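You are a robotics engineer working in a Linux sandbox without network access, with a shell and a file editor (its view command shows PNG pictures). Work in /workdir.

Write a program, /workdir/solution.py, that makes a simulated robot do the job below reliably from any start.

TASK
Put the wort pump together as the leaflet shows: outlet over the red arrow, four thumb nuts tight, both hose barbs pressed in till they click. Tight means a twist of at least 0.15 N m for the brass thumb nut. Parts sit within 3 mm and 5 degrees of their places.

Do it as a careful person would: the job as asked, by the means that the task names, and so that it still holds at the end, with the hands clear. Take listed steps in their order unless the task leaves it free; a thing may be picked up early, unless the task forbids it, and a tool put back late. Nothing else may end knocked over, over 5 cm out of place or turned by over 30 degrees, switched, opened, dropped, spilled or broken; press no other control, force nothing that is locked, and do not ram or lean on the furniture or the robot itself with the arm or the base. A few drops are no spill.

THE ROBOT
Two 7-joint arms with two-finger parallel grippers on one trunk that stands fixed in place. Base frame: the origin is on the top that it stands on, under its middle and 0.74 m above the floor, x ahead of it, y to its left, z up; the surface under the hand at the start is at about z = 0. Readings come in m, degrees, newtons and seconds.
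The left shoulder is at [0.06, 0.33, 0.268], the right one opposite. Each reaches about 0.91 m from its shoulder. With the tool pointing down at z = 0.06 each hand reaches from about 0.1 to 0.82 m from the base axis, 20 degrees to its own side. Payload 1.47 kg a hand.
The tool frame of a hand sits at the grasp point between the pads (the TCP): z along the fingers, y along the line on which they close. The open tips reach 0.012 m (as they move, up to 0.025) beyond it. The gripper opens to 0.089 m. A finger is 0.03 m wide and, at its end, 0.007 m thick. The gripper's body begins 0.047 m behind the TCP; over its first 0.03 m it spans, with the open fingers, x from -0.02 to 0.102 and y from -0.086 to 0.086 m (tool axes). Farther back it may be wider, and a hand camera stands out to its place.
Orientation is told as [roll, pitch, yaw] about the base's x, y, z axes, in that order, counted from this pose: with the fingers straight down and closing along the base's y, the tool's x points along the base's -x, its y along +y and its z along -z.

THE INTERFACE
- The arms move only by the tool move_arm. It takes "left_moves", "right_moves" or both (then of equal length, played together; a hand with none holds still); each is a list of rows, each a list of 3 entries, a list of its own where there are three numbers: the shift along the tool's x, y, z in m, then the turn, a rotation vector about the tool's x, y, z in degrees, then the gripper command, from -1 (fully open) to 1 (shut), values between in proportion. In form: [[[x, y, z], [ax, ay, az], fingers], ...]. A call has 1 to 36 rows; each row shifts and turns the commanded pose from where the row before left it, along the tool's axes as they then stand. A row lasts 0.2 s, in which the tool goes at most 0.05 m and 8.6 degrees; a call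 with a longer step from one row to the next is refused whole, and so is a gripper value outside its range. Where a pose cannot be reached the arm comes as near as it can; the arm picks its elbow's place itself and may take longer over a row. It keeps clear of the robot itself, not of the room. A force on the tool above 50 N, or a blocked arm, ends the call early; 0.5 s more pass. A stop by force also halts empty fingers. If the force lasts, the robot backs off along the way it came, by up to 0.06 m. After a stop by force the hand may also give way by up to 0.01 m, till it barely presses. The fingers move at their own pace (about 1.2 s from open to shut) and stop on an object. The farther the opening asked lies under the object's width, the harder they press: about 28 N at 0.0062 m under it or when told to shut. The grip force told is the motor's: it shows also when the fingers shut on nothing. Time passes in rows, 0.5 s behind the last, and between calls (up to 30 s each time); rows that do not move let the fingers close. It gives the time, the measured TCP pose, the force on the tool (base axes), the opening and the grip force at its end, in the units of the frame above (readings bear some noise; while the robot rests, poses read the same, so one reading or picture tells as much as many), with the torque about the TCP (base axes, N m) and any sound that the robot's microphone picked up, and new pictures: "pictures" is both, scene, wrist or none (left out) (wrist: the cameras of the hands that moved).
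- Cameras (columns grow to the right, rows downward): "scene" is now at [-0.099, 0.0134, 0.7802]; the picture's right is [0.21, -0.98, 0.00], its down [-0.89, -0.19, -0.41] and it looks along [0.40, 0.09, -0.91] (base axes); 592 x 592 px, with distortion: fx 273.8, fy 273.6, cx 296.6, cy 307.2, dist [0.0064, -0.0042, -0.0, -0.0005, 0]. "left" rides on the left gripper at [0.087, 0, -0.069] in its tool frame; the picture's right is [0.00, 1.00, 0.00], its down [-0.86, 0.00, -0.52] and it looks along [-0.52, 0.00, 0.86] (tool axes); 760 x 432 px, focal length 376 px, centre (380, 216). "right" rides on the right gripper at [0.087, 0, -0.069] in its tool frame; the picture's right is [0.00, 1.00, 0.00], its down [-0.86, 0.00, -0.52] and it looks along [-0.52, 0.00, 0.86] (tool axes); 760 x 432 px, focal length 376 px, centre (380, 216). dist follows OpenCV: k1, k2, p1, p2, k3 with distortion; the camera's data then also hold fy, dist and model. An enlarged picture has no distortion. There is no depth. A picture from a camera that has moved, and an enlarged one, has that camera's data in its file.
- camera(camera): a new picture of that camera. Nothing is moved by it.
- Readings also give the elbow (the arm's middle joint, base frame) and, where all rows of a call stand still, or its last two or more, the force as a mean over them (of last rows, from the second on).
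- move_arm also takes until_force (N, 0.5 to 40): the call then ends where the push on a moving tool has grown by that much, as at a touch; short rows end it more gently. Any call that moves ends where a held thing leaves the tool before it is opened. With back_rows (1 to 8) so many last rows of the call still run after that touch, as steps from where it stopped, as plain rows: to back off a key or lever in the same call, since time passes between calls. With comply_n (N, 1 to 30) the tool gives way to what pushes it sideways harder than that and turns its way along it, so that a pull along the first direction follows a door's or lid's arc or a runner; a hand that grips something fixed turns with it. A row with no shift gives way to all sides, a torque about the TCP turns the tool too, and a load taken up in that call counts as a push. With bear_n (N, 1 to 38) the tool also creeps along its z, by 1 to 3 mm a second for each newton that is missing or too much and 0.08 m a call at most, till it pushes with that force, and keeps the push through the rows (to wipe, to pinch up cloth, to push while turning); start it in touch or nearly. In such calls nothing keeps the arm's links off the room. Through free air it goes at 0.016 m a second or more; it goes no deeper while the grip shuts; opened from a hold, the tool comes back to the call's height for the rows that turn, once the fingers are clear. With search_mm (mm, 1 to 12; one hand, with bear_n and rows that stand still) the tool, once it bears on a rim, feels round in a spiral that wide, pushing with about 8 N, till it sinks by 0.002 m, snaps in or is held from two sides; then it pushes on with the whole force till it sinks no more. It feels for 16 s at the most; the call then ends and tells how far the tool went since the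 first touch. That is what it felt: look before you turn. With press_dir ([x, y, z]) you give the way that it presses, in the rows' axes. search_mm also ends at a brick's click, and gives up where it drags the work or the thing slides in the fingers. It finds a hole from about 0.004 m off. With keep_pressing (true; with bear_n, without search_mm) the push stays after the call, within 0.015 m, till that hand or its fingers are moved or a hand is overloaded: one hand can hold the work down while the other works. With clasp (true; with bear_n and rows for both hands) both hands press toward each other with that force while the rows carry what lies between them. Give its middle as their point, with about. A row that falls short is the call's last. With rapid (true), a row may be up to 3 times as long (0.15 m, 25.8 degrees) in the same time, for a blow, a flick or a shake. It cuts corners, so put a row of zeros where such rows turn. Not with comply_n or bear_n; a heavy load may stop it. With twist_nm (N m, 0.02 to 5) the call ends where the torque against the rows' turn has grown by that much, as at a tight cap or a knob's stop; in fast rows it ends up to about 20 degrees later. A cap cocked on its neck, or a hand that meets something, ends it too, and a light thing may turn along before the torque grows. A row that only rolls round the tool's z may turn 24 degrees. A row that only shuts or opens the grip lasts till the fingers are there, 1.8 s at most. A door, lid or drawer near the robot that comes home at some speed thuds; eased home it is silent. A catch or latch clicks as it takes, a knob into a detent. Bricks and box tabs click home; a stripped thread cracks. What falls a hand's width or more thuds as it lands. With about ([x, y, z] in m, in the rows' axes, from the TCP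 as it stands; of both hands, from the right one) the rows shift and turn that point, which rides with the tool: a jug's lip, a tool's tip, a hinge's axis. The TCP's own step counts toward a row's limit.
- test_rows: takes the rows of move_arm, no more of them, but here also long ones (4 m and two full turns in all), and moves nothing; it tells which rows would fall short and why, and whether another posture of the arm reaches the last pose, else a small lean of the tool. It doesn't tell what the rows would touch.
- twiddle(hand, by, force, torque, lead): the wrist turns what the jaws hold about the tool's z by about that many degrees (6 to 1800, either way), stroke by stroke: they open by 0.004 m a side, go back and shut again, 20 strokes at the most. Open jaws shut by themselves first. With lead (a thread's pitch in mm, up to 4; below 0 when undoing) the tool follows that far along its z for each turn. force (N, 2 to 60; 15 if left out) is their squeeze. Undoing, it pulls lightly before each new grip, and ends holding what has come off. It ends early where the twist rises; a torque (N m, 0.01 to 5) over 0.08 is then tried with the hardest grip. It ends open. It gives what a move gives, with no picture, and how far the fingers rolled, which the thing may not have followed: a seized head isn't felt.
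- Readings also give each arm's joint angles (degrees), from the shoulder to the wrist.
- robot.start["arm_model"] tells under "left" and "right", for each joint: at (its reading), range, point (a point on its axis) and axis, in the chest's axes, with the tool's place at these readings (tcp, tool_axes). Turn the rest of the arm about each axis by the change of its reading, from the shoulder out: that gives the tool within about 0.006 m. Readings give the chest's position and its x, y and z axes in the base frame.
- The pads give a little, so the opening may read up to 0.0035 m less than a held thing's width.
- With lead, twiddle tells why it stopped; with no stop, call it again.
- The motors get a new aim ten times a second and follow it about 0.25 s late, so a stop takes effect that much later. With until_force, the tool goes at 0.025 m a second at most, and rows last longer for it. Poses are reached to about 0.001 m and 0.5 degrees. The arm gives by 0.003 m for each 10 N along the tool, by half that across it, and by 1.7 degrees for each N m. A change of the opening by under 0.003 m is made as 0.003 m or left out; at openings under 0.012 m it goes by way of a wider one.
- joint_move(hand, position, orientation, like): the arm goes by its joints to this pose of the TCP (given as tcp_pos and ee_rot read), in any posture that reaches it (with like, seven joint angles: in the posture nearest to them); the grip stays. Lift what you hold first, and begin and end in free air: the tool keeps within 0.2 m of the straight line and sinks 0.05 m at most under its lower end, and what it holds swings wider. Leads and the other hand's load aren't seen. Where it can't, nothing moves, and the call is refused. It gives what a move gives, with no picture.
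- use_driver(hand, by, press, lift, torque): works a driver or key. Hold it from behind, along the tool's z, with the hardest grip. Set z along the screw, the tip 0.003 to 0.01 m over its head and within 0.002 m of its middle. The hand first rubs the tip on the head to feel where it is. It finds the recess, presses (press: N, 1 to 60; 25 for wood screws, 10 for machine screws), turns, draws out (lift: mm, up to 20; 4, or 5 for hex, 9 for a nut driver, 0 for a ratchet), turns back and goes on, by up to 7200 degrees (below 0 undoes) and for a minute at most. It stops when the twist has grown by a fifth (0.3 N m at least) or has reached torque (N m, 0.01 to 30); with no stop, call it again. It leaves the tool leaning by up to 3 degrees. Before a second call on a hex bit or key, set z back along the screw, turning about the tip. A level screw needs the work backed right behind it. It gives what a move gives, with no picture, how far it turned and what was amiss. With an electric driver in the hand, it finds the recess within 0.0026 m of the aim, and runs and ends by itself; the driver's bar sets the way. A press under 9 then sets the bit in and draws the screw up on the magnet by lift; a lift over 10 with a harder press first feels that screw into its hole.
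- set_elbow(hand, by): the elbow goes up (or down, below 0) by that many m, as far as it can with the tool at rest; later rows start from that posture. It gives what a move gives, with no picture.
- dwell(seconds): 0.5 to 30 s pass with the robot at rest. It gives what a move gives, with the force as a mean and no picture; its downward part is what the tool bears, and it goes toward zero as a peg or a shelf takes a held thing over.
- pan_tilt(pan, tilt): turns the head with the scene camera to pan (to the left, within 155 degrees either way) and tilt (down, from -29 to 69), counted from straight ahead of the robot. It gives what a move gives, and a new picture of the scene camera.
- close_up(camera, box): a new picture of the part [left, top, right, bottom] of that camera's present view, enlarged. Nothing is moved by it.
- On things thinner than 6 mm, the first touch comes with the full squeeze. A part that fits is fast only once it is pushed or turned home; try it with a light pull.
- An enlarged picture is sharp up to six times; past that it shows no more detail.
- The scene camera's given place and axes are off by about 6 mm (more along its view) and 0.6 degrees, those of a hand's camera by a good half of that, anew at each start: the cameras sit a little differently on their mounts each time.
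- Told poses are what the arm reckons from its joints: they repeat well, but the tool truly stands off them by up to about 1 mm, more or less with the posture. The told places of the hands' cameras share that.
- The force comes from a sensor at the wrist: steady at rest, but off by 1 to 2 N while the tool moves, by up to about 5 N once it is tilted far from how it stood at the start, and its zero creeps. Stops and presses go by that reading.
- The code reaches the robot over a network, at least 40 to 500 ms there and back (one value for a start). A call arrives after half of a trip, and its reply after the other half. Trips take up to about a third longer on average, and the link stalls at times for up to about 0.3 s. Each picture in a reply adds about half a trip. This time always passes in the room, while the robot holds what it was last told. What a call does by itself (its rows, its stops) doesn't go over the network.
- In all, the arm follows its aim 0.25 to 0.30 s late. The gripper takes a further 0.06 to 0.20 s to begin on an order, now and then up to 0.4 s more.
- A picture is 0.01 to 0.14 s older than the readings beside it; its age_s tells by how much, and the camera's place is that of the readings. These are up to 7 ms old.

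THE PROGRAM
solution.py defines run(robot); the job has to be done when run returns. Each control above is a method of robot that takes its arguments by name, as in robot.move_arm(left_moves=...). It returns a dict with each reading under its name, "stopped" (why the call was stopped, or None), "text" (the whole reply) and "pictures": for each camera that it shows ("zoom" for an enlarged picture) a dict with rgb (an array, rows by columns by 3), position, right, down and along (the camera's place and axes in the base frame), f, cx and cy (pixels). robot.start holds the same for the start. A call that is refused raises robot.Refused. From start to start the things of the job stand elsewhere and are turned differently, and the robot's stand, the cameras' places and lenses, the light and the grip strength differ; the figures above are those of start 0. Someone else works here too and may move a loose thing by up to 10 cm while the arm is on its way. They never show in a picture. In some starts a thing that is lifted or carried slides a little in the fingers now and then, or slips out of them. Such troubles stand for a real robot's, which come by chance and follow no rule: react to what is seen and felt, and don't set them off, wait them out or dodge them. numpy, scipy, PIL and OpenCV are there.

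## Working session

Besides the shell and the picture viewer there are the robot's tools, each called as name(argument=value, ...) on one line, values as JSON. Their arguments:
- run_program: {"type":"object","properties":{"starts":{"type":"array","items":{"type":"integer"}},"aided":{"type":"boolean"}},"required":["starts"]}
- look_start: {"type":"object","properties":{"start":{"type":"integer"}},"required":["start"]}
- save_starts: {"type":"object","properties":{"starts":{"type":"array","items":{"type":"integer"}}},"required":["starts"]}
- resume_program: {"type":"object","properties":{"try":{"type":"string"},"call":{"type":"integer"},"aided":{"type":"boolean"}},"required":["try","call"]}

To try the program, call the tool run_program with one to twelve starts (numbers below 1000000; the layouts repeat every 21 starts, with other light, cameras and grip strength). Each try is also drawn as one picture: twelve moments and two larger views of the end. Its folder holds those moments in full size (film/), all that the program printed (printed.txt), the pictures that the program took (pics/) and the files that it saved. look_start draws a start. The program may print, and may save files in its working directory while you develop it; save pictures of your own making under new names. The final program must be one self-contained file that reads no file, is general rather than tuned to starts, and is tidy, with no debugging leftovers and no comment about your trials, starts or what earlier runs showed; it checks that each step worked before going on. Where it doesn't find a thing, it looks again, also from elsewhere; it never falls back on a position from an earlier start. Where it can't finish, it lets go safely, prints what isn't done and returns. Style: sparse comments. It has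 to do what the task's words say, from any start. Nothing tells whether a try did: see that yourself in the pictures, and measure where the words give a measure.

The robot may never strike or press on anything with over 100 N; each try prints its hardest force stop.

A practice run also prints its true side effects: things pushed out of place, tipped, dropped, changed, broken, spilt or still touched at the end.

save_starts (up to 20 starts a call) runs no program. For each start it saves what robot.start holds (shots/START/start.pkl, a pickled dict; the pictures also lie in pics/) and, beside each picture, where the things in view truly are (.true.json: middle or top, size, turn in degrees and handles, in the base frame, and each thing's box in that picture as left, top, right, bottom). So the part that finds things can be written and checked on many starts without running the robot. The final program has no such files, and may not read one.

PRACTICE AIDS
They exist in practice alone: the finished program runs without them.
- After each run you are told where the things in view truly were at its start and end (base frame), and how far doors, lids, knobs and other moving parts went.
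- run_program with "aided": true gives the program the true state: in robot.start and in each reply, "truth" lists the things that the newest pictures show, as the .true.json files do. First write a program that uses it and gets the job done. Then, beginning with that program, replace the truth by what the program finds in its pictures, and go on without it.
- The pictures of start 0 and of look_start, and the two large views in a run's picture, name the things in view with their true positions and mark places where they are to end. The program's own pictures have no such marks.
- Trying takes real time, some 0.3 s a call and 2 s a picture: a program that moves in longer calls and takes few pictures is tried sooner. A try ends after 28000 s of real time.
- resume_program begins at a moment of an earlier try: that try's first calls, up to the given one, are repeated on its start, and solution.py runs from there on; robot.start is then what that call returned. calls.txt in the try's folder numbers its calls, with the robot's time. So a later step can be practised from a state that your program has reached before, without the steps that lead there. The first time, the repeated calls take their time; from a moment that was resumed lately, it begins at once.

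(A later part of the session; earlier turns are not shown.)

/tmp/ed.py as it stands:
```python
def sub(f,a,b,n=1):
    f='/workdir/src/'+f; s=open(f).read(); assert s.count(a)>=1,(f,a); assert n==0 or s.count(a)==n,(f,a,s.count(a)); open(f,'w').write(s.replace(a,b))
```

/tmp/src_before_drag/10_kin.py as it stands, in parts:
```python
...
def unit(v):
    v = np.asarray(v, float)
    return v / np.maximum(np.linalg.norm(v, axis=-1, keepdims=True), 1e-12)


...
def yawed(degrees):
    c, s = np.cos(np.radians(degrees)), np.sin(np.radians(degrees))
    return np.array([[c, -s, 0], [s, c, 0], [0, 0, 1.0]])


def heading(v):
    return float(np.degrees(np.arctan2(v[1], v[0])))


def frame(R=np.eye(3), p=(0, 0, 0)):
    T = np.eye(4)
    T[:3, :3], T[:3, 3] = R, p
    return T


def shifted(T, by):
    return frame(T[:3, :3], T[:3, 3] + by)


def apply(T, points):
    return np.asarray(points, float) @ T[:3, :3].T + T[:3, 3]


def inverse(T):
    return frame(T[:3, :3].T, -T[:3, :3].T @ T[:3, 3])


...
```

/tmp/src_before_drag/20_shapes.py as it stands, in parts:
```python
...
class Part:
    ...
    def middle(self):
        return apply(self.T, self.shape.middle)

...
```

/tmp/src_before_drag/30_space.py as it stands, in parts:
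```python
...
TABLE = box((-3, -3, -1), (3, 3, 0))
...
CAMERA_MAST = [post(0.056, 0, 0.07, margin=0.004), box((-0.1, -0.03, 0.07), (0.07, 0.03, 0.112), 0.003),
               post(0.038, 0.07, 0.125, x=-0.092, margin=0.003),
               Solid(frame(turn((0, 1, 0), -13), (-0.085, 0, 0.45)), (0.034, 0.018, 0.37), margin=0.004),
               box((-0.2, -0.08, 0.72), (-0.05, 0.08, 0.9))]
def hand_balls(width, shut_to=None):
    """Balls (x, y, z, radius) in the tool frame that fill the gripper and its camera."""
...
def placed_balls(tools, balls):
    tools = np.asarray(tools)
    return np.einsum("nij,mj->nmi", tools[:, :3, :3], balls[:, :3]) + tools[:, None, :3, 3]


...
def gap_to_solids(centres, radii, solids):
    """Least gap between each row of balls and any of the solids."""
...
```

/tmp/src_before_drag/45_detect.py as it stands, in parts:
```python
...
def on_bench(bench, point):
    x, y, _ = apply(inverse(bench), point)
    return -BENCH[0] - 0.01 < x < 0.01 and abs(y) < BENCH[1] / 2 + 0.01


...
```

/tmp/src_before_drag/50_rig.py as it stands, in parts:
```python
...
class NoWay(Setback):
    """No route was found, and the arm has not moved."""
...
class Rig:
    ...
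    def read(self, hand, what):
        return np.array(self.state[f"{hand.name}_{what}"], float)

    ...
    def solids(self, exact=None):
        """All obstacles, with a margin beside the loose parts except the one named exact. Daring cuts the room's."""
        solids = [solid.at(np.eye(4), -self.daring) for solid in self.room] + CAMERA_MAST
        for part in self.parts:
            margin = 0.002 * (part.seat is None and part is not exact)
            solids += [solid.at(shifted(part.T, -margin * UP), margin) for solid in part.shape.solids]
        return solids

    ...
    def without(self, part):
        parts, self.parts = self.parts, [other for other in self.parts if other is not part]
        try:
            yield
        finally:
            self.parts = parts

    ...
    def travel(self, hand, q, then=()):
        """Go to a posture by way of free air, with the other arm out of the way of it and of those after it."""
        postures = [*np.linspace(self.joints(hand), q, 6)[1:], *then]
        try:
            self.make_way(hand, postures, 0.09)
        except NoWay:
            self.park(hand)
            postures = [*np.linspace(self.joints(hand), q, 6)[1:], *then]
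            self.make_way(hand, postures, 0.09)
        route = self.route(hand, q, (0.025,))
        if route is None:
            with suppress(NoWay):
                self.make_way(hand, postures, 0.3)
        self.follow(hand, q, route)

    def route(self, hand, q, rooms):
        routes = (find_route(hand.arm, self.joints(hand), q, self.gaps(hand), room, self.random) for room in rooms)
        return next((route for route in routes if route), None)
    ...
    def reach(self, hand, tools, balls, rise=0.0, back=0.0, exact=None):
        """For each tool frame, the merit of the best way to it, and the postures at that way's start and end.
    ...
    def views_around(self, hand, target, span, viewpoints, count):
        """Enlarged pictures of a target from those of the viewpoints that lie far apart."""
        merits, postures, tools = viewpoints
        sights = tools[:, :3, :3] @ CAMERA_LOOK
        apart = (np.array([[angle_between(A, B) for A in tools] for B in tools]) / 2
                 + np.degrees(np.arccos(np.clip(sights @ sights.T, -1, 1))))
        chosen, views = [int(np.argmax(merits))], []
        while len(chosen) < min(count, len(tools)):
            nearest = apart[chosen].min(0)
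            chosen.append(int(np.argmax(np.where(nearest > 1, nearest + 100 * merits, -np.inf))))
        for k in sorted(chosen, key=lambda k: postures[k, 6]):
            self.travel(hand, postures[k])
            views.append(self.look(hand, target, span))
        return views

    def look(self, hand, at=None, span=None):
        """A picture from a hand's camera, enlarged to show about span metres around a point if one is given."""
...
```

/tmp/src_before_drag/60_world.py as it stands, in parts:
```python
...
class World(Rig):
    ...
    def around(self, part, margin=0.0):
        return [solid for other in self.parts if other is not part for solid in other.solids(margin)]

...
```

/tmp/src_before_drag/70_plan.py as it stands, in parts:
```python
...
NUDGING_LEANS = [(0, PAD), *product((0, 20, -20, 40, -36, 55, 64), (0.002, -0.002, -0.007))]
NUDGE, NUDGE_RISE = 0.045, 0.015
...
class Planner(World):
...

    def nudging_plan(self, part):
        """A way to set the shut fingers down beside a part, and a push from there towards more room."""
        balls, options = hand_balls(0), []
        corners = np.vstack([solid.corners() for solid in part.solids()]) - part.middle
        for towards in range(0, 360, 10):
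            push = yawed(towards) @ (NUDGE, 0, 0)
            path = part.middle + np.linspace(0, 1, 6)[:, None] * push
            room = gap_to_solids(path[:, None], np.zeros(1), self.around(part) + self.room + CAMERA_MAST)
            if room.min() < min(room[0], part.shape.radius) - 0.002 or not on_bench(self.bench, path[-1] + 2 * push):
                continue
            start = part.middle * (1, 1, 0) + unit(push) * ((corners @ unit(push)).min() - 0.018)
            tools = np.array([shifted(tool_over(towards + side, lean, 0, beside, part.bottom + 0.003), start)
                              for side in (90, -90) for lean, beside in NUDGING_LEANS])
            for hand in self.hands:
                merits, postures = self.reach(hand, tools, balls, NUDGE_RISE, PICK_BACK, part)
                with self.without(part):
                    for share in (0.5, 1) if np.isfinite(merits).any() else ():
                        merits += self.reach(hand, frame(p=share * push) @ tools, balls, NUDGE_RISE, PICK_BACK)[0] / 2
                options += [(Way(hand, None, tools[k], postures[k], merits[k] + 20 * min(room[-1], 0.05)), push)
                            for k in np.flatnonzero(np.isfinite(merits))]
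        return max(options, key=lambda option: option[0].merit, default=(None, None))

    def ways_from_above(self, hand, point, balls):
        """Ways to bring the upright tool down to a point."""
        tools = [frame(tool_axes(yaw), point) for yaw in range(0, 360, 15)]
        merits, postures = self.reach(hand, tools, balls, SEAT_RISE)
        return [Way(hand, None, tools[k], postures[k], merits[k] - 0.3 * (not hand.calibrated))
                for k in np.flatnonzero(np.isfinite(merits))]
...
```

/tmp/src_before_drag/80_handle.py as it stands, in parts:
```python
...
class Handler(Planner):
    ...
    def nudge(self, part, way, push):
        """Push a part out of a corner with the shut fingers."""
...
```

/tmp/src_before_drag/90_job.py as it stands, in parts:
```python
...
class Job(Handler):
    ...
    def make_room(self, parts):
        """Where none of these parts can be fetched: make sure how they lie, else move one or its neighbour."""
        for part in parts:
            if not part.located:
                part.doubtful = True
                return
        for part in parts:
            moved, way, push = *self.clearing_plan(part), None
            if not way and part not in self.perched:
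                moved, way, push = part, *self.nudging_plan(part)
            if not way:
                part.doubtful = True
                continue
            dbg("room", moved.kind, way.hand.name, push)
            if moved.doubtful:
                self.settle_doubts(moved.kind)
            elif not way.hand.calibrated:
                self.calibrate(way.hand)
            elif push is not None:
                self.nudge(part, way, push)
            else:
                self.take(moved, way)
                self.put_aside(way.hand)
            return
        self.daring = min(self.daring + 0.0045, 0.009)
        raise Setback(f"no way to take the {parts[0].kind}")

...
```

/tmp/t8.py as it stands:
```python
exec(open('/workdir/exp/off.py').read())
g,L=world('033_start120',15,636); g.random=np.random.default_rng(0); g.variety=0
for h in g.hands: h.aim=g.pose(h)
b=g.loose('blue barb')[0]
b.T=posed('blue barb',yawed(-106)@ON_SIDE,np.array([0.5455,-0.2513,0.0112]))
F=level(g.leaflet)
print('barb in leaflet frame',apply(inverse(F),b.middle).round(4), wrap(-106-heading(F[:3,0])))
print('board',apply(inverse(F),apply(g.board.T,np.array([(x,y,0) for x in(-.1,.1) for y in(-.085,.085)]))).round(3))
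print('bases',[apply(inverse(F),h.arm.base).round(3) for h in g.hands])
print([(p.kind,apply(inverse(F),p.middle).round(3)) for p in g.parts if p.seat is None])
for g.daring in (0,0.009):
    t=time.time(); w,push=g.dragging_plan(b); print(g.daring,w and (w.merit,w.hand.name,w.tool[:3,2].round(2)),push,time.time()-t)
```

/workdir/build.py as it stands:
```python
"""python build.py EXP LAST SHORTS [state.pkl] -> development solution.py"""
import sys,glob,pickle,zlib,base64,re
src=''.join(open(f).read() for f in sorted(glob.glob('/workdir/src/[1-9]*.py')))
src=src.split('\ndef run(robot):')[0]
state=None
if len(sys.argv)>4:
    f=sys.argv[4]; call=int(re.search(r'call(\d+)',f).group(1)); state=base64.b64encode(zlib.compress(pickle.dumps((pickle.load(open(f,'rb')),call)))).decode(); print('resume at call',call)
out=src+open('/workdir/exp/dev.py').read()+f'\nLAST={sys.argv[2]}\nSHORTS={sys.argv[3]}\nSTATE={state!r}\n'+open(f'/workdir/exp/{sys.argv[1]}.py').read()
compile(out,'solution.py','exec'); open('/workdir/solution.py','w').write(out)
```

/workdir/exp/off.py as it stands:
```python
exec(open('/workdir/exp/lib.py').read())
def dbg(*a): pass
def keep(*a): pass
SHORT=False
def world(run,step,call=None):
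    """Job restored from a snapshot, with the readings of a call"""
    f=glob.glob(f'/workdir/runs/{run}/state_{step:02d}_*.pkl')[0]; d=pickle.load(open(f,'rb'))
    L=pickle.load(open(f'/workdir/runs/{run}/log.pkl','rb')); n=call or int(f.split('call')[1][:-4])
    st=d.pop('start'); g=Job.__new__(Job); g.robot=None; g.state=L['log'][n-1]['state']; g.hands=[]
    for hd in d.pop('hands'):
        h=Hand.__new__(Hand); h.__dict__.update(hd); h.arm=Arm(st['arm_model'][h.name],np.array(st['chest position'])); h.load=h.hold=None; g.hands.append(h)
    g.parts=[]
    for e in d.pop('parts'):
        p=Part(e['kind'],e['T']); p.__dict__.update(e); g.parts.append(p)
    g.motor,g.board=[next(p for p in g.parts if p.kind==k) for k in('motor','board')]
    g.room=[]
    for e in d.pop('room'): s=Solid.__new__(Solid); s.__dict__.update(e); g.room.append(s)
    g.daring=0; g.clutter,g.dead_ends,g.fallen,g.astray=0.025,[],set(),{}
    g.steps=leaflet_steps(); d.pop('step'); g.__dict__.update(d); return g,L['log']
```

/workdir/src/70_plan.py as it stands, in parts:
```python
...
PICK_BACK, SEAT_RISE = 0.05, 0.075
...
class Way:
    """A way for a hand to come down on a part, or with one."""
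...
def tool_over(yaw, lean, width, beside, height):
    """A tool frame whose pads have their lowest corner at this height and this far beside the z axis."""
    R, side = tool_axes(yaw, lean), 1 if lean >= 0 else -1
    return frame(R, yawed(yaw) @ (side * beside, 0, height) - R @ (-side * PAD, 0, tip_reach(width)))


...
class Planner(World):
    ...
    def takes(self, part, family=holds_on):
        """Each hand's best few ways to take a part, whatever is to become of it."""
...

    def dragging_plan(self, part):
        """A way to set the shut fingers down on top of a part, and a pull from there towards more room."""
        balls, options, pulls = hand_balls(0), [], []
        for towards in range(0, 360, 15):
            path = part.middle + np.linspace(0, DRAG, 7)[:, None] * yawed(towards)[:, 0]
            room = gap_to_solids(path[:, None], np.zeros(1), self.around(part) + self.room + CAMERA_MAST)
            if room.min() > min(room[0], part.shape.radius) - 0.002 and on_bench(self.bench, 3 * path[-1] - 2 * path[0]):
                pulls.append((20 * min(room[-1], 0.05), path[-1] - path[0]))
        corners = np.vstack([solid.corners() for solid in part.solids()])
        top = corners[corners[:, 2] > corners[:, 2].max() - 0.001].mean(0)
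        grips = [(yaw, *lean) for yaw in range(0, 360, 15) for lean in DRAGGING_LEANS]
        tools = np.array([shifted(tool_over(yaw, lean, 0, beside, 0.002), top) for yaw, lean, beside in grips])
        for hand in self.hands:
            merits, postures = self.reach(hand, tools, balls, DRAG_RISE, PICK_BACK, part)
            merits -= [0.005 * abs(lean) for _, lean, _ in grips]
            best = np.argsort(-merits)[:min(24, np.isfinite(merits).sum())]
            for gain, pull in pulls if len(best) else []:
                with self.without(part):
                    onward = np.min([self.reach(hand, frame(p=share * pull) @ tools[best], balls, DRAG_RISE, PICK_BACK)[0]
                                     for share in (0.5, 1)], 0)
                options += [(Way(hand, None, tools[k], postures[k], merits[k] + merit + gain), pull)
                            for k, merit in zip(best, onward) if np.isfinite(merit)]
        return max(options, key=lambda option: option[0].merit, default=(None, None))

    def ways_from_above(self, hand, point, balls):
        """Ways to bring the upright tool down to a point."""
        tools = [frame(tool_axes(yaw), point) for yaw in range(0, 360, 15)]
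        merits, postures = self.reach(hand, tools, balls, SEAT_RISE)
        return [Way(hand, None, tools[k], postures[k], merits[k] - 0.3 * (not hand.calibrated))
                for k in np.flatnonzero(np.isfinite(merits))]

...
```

```bash
cd /workdir && cp /tmp/src_before_drag/*.py src/ && python - <<'EOF'
exec(open('/tmp/ed.py').read())
s=open('/workdir/src/70_plan.py').read()
a=s.index('    def nudging_plan(self, part):'); b=s.index('    def ways_from_above(')
s=s[:a]+'''    def nudging_plan(self, part):
        """A way to set the shut fingers down beside a part, and a push from there towards more room."""
        balls, options = hand_balls(0), []
        corners = np.vstack([solid.corners() for solid in part.solids()]) - part.middle
        stances = list(product((90, -90, 0, 180), NUDGING_LEANS, (part.bottom + 0.003, part.middle[2])))
        costs = np.array([0.25 * (side % 180 == 0) + 30 * height for side, _, height in stances])
        for towards in range(0, 360, 10):
            push = yawed(towards) @ (NUDGE, 0, 0)
            path = part.middle + np.linspace(0, 1, 6)[:, None] * push
            room = gap_to_solids(path[:, None], np.zeros(1), self.around(part) + self.room + CAMERA_MAST)
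            if room.min() < min(room[0], part.shape.radius) - 0.003 or not on_bench(self.bench, path[-1] + 2 * push):
                continue
            start = part.middle * (1, 1, 0) + unit(push) * ((corners @ unit(push)).min() - 0.018)
            tools = np.array([shifted(tool_over(towards + side, lean, 0, beside, height), start)
                              for side, (lean, beside), height in stances])
            for hand in self.hands:
                merits, postures = self.reach(hand, tools, balls, NUDGE_RISE, PICK_BACK, part)
                best = np.argsort(costs - merits)[:min(16, np.isfinite(merits).sum())]
                with self.without(part):
                    onward = [self.reach(hand, frame(p=share * push) @ tools[best], balls, NUDGE_RISE, PICK_BACK)[0]
                              for share in (0.5, 1) if len(best)]
                merits[best] += np.sum(onward, 0) / 2 - costs[best] + 20 * min(room[-1], 0.05)
                options += [(Way(hand, None, tools[k], postures[k], merits[k]), push)
                            for k in best if np.isfinite(merits[k])]
        return max(options, key=lambda option: option[0].merit, default=(None, None))

'''+s[b:]
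open('/workdir/src/70_plan.py','w').write(s)
sub('50_rig.py','''            self.travel(hand, postures[k])
            views.append(self.look(hand, target, span))
        return views''','''            with suppress(NoWay):
                self.travel(hand, postures[k])
                views.append(self.look(hand, target, span))
        if len(views) < max(len(chosen) - 1, 2):
            raise NoWay(f"the {hand.name} camera cannot get round to look")
        return views''')
EOF
sed -i 's/dragging_plan/nudging_plan/' /tmp/t8.py; cat >> /tmp/t8.py <<'EOF'
for k in range(3):
    for g.daring in (0,0.0045,0.009):
        t=time.time(); ways=g.takes(b)
        if ways: break
        w,push=g.nudging_plan(b)
        if w: break
    print(k,g.daring,len(ways),w and (w.tool[:3,2].round(2),w.tool[:3,1].round(2),w.tool[:3,3].round(3)),push,round(time.time()-t,1))
    if ways or not w: break
    b.T=shifted(b.T,0.8*push)
EOF
python /tmp/t8.py | tail -5
```

```text
bases [array([-0.516,  0.437,  0.   ]), array([-0.493, -0.222,  0.   ])]
[('board', array([-0.106, -0.224,  0.014])), ('blue barb', array([-0.01 , -0.127,  0.011])), ('red barb', array([-0.088, -0.395,  0.011]))]
0 None None 1.527498722076416
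0.009 None None 1.654259204864502
0 0.009 0 None None 29.0
```

```bash
cd /workdir && cat > /tmp/t9.py <<'EOF'
exec(open('/tmp/t8.py').read().split('for g.daring')[0])
g.daring=0.009; part=b; balls=hand_balls(0)
corners = np.vstack([solid.corners() for solid in part.solids()]) - part.middle
stances = list(product((90, -90, 0, 180), NUDGING_LEANS, (part.bottom + 0.003, part.middle[2],0.015,0.018)))
print(heading(F[:3,0]))
for towards in range(60,140,10):
    push = yawed(towards) @ (NUDGE, 0, 0)
    path = part.middle + np.linspace(0, 1, 6)[:, None] * push
    room = gap_to_solids(path[:, None], np.zeros(1), g.around(part) + g.room + CAMERA_MAST)
    start = part.middle * (1, 1, 0) + unit(push) * ((corners @ unit(push)).min() - 0.018)
    tools = np.array([shifted(tool_over(towards + side, lean, 0, beside, height), start) for side, (lean, beside), height in stances])
    gap=gap_to_solids(placed_balls(tools, balls), balls[:, 3], g.solids(part)+[TABLE]); k=np.argmax(gap)
    print(towards,room.round(3),apply(inverse(F),start).round(3),stances[k],gap[k].round(4),[np.isfinite(g.reach(h,tools,balls,NUDGE_RISE,PICK_BACK,part)[0]).sum() for h in g.hands])
EOF
python /tmp/t9.py | tail -9
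```

```text
-1.9999999999999996
60 [ 0.005  0.001 -0.003 -0.007 -0.01  -0.014] [-0.029 -0.163  0.   ] (90, (20, -0.007), 0.015) -0.0066 [np.int64(0), np.int64(0)]
70 [ 0.005  0.002 -0.    -0.003 -0.005 -0.008] [-0.023 -0.166  0.   ] (-90, (-20, -0.007), 0.018) 0.0005 [np.int64(1), np.int64(1)]
80 [ 0.005  0.004  0.003  0.001  0.    -0.001] [-0.016 -0.167  0.   ] (90, (40, -0.007), 0.018) 0.0029 [np.int64(4), np.int64(5)]
90 [0.005 0.005 0.005 0.006 0.006 0.006] [-0.009 -0.168  0.   ] (-90, (-36, 0.002), 0.018) 0.0026 [np.int64(9), np.int64(6)]
100 [0.005 0.007 0.008 0.01  0.012 0.013] [-0.002 -0.166  0.   ] (90, (55, -0.002), 0.018) 0.0023 [np.int64(2), np.int64(2)]
110 [0.005 0.008 0.011 0.014 0.017 0.02 ] [ 0.005 -0.163  0.   ] (90, (55, 0.002), 0.018) 0.0002 [np.int64(0), np.int64(1)]
120 [0.005 0.009 0.011 0.018 0.022 0.026] [ 0.01  -0.158  0.   ] (-90, (0, -0.002), 0.018) -0.0005 [np.int64(0), np.int64(0)]
130 [0.005 0.007 0.009 0.015 0.022 0.029] [ 0.013 -0.152  0.   ] (-90, (0, -0.007), 0.018) -0.0013 [np.int64(0), np.int64(0)]
```

```bash
cd /workdir && python - <<'EOF'
exec(open('/tmp/ed.py').read())
sub('70_plan.py','''        corners = np.vstack([solid.corners() for solid in part.solids()]) - part.middle
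        stances = list(product((90, -90, 0, 180), NUDGING_LEANS, (part.bottom + 0.003, part.middle[2])))
''','''        corners = np.vstack([solid.corners() for solid in part.solids()])
        heights = np.linspace(part.bottom + 0.003, max(corners[:, 2].max() - 0.004, part.bottom + 0.003), 3)
        stances = list(product((90, -90, 0, 180), NUDGING_LEANS, heights))
''')
sub('70_plan.py','''            start = part.middle * (1, 1, 0) + unit(push) * ((corners @ unit(push)).min() - 0.018)
            tools = np.array([shifted(tool_over(towards + side, lean, 0, beside, height), start)
''','''            along = (corners - part.middle) @ unit(push)
            starts = {height: part.middle * (1, 1, 0) + unit(push) * (along[corners[:, 2] > height].min() - 0.018)
                      for height in heights}
            tools = np.array([shifted(tool_over(towards + side, lean, 0, beside, height), starts[height])
''')
EOF
python /tmp/t8.py | tail -5
```

```text
0 (np.float64(0.6740091225038518), 'right', array([ 0.82, -0.  , -0.57])) [2.7554553e-18 4.5000000e-02 0.0000000e+00] 2.2064058780670166
0.009 (np.float64(1.1529501747137323), 'right', array([ 0.41, -0.71, -0.57])) [-0.0225      0.03897114  0.        ] 2.910320281982422
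0 0 0 (array([ 0.82, -0.  , -0.57]), array([-0., -1.,  0.]), array([ 0.536, -0.273,  0.045])) [2.7554553e-18 4.5000000e-02 0.0000000e+00] 32.2
1 0 0 (array([ 0.,  0., -1.]), array([0.17, 0.98, 0.  ]), array([ 0.531, -0.171,  0.036])) [-0.00781417 -0.04431635  0.        ] 34.3
2 0 0 (array([ 0.82, -0.  , -0.57]), array([-0., -1.,  0.]), array([ 0.535, -0.272,  0.045])) [2.7554553e-18 4.5000000e-02 0.0000000e+00] 32.1
```

```bash
cd /workdir && python - <<'EOF'
exec(open('/tmp/ed.py').read())
sub('70_plan.py','''        for towards in range(0, 360, 10):
            push = yawed(towards) @ (NUDGE, 0, 0)
            path = part.middle + np.linspace(0, 1, 6)[:, None] * push
            room = gap_to_solids(path[:, None], np.zeros(1), self.around(part) + self.room + CAMERA_MAST)
            if room.min() < min(room[0], part.shape.radius) - 0.003 or not on_bench(self.bench, path[-1] + 2 * push):
                continue
''','''        solids = self.around(part) + self.room + CAMERA_MAST
        near = np.array([yawed(a) @ (r, 0, 0.5 * r) for a in range(0, 360, 15) for r in (0.02, 0.04, 0.06, 0.1)])
        for towards in range(0, 360, 10):
            push = yawed(towards) @ (NUDGE, 0, 0)
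            path = part.middle + np.linspace(0, 1, 6)[:, None] * push
            room = gap_to_solids(path[:, None], np.zeros(1), solids)
            before, after = (np.mean(gap_to_solids((end + near)[:, None], np.zeros(1), solids) > 0) for end in path[::5])
            if room.min() < min(room[0], part.shape.radius) - 0.003 or not on_bench(self.bench, path[-1] + 2 * push):
                continue
''')
sub('70_plan.py','- costs[best] + 20 * min(room[-1], 0.05)','- costs[best] + 20 * min(room[-1], 0.05) + 8 * (after - before)')
sub('90_job.py','''                self.nudge(part, way, push)
''','''                self.daring = min(self.daring + 0.003, 0.009)
                self.nudge(part, way, push)
''')
EOF
cat > /tmp/t9.py <<'EOF'
exec(open('/tmp/t8.py').read().split('for g.daring')[0])
for k in range(5):
    t=time.time(); ways=g.takes(b)
    w,push=(None,None) if ways else g.nudging_plan(b)
    print(k,g.daring,len(ways),w and (w.tool[:3,2].round(2),w.tool[:3,1].round(2),w.tool[:3,3].round(3)),w and push.round(3),round(time.time()-t,1))
    if ways: break
    g.daring=min(g.daring+(0.003 if w else 0.0045),0.009)
    if w: b.T=shifted(b.T,0.7*push)
EOF
python /tmp/t9.py | tail -5;  sed -n 1,60p src/20_shapes.py | grep -n "def gap_to_solids" ; grep -n -A12 "def gap_to_solids" src/*.py
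```

```text
bases [array([-0.516,  0.437,  0.   ]), array([-0.493, -0.222,  0.   ])]
[('board', array([-0.106, -0.224,  0.014])), ('blue barb', array([-0.01 , -0.127,  0.011])), ('red barb', array([-0.088, -0.395,  0.011]))]
0 0.0 0 (array([ 0.82, -0.  , -0.57]), array([-0., -1.,  0.]), array([ 0.536, -0.273,  0.045])) [0.    0.045 0.   ] 32.9
1 0.003 0 (array([ 0.77,  0.28, -0.57]), array([ 0.34, -0.94,  0.  ]), array([ 0.541, -0.246,  0.045])) [-0.015  0.042  0.   ] 34.5
2 0.006 6 None None 1.1
src/30_space.py:61:def gap_to_solids(centres, radii, solids):
src/30_space.py-62-    """Least gap between each row of balls and any of the solids."""
src/30_space.py-63-    gap = np.full(len(centres), 0.2)
src/30_space.py-64-    flat = centres.reshape(-1, 3)
src/30_space.py-65-    floor = (centres[..., 2] - radii).min(0)
src/30_space.py-66-    for solid in solids:
src/30_space.py-67-        top = solid.T[2, 3] + np.abs(solid.T[2, :3]) @ solid.half + solid.margin
src/30_space.py-68-        near = floor < top + 0.06
src/30_space.py-69-        if len(flat) and near.any():
src/30_space.py-70-            gap = np.minimum(gap, (solid.distance(centres[:, near]) - radii[near]).min(1))
src/30_space.py-71-    return gap
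src/30_space.py-72-
src/30_space.py-73-
```

```bash
cd /workdir && python final.py /tmp/fin.py && python build.py e7 17 '[11,12,13,14]'
```

```text
long 2018 121 before, after = (np.mean(gap_to_solids((end + near)[:, None]
unused top []
unused attrs set()
2680 lines
```

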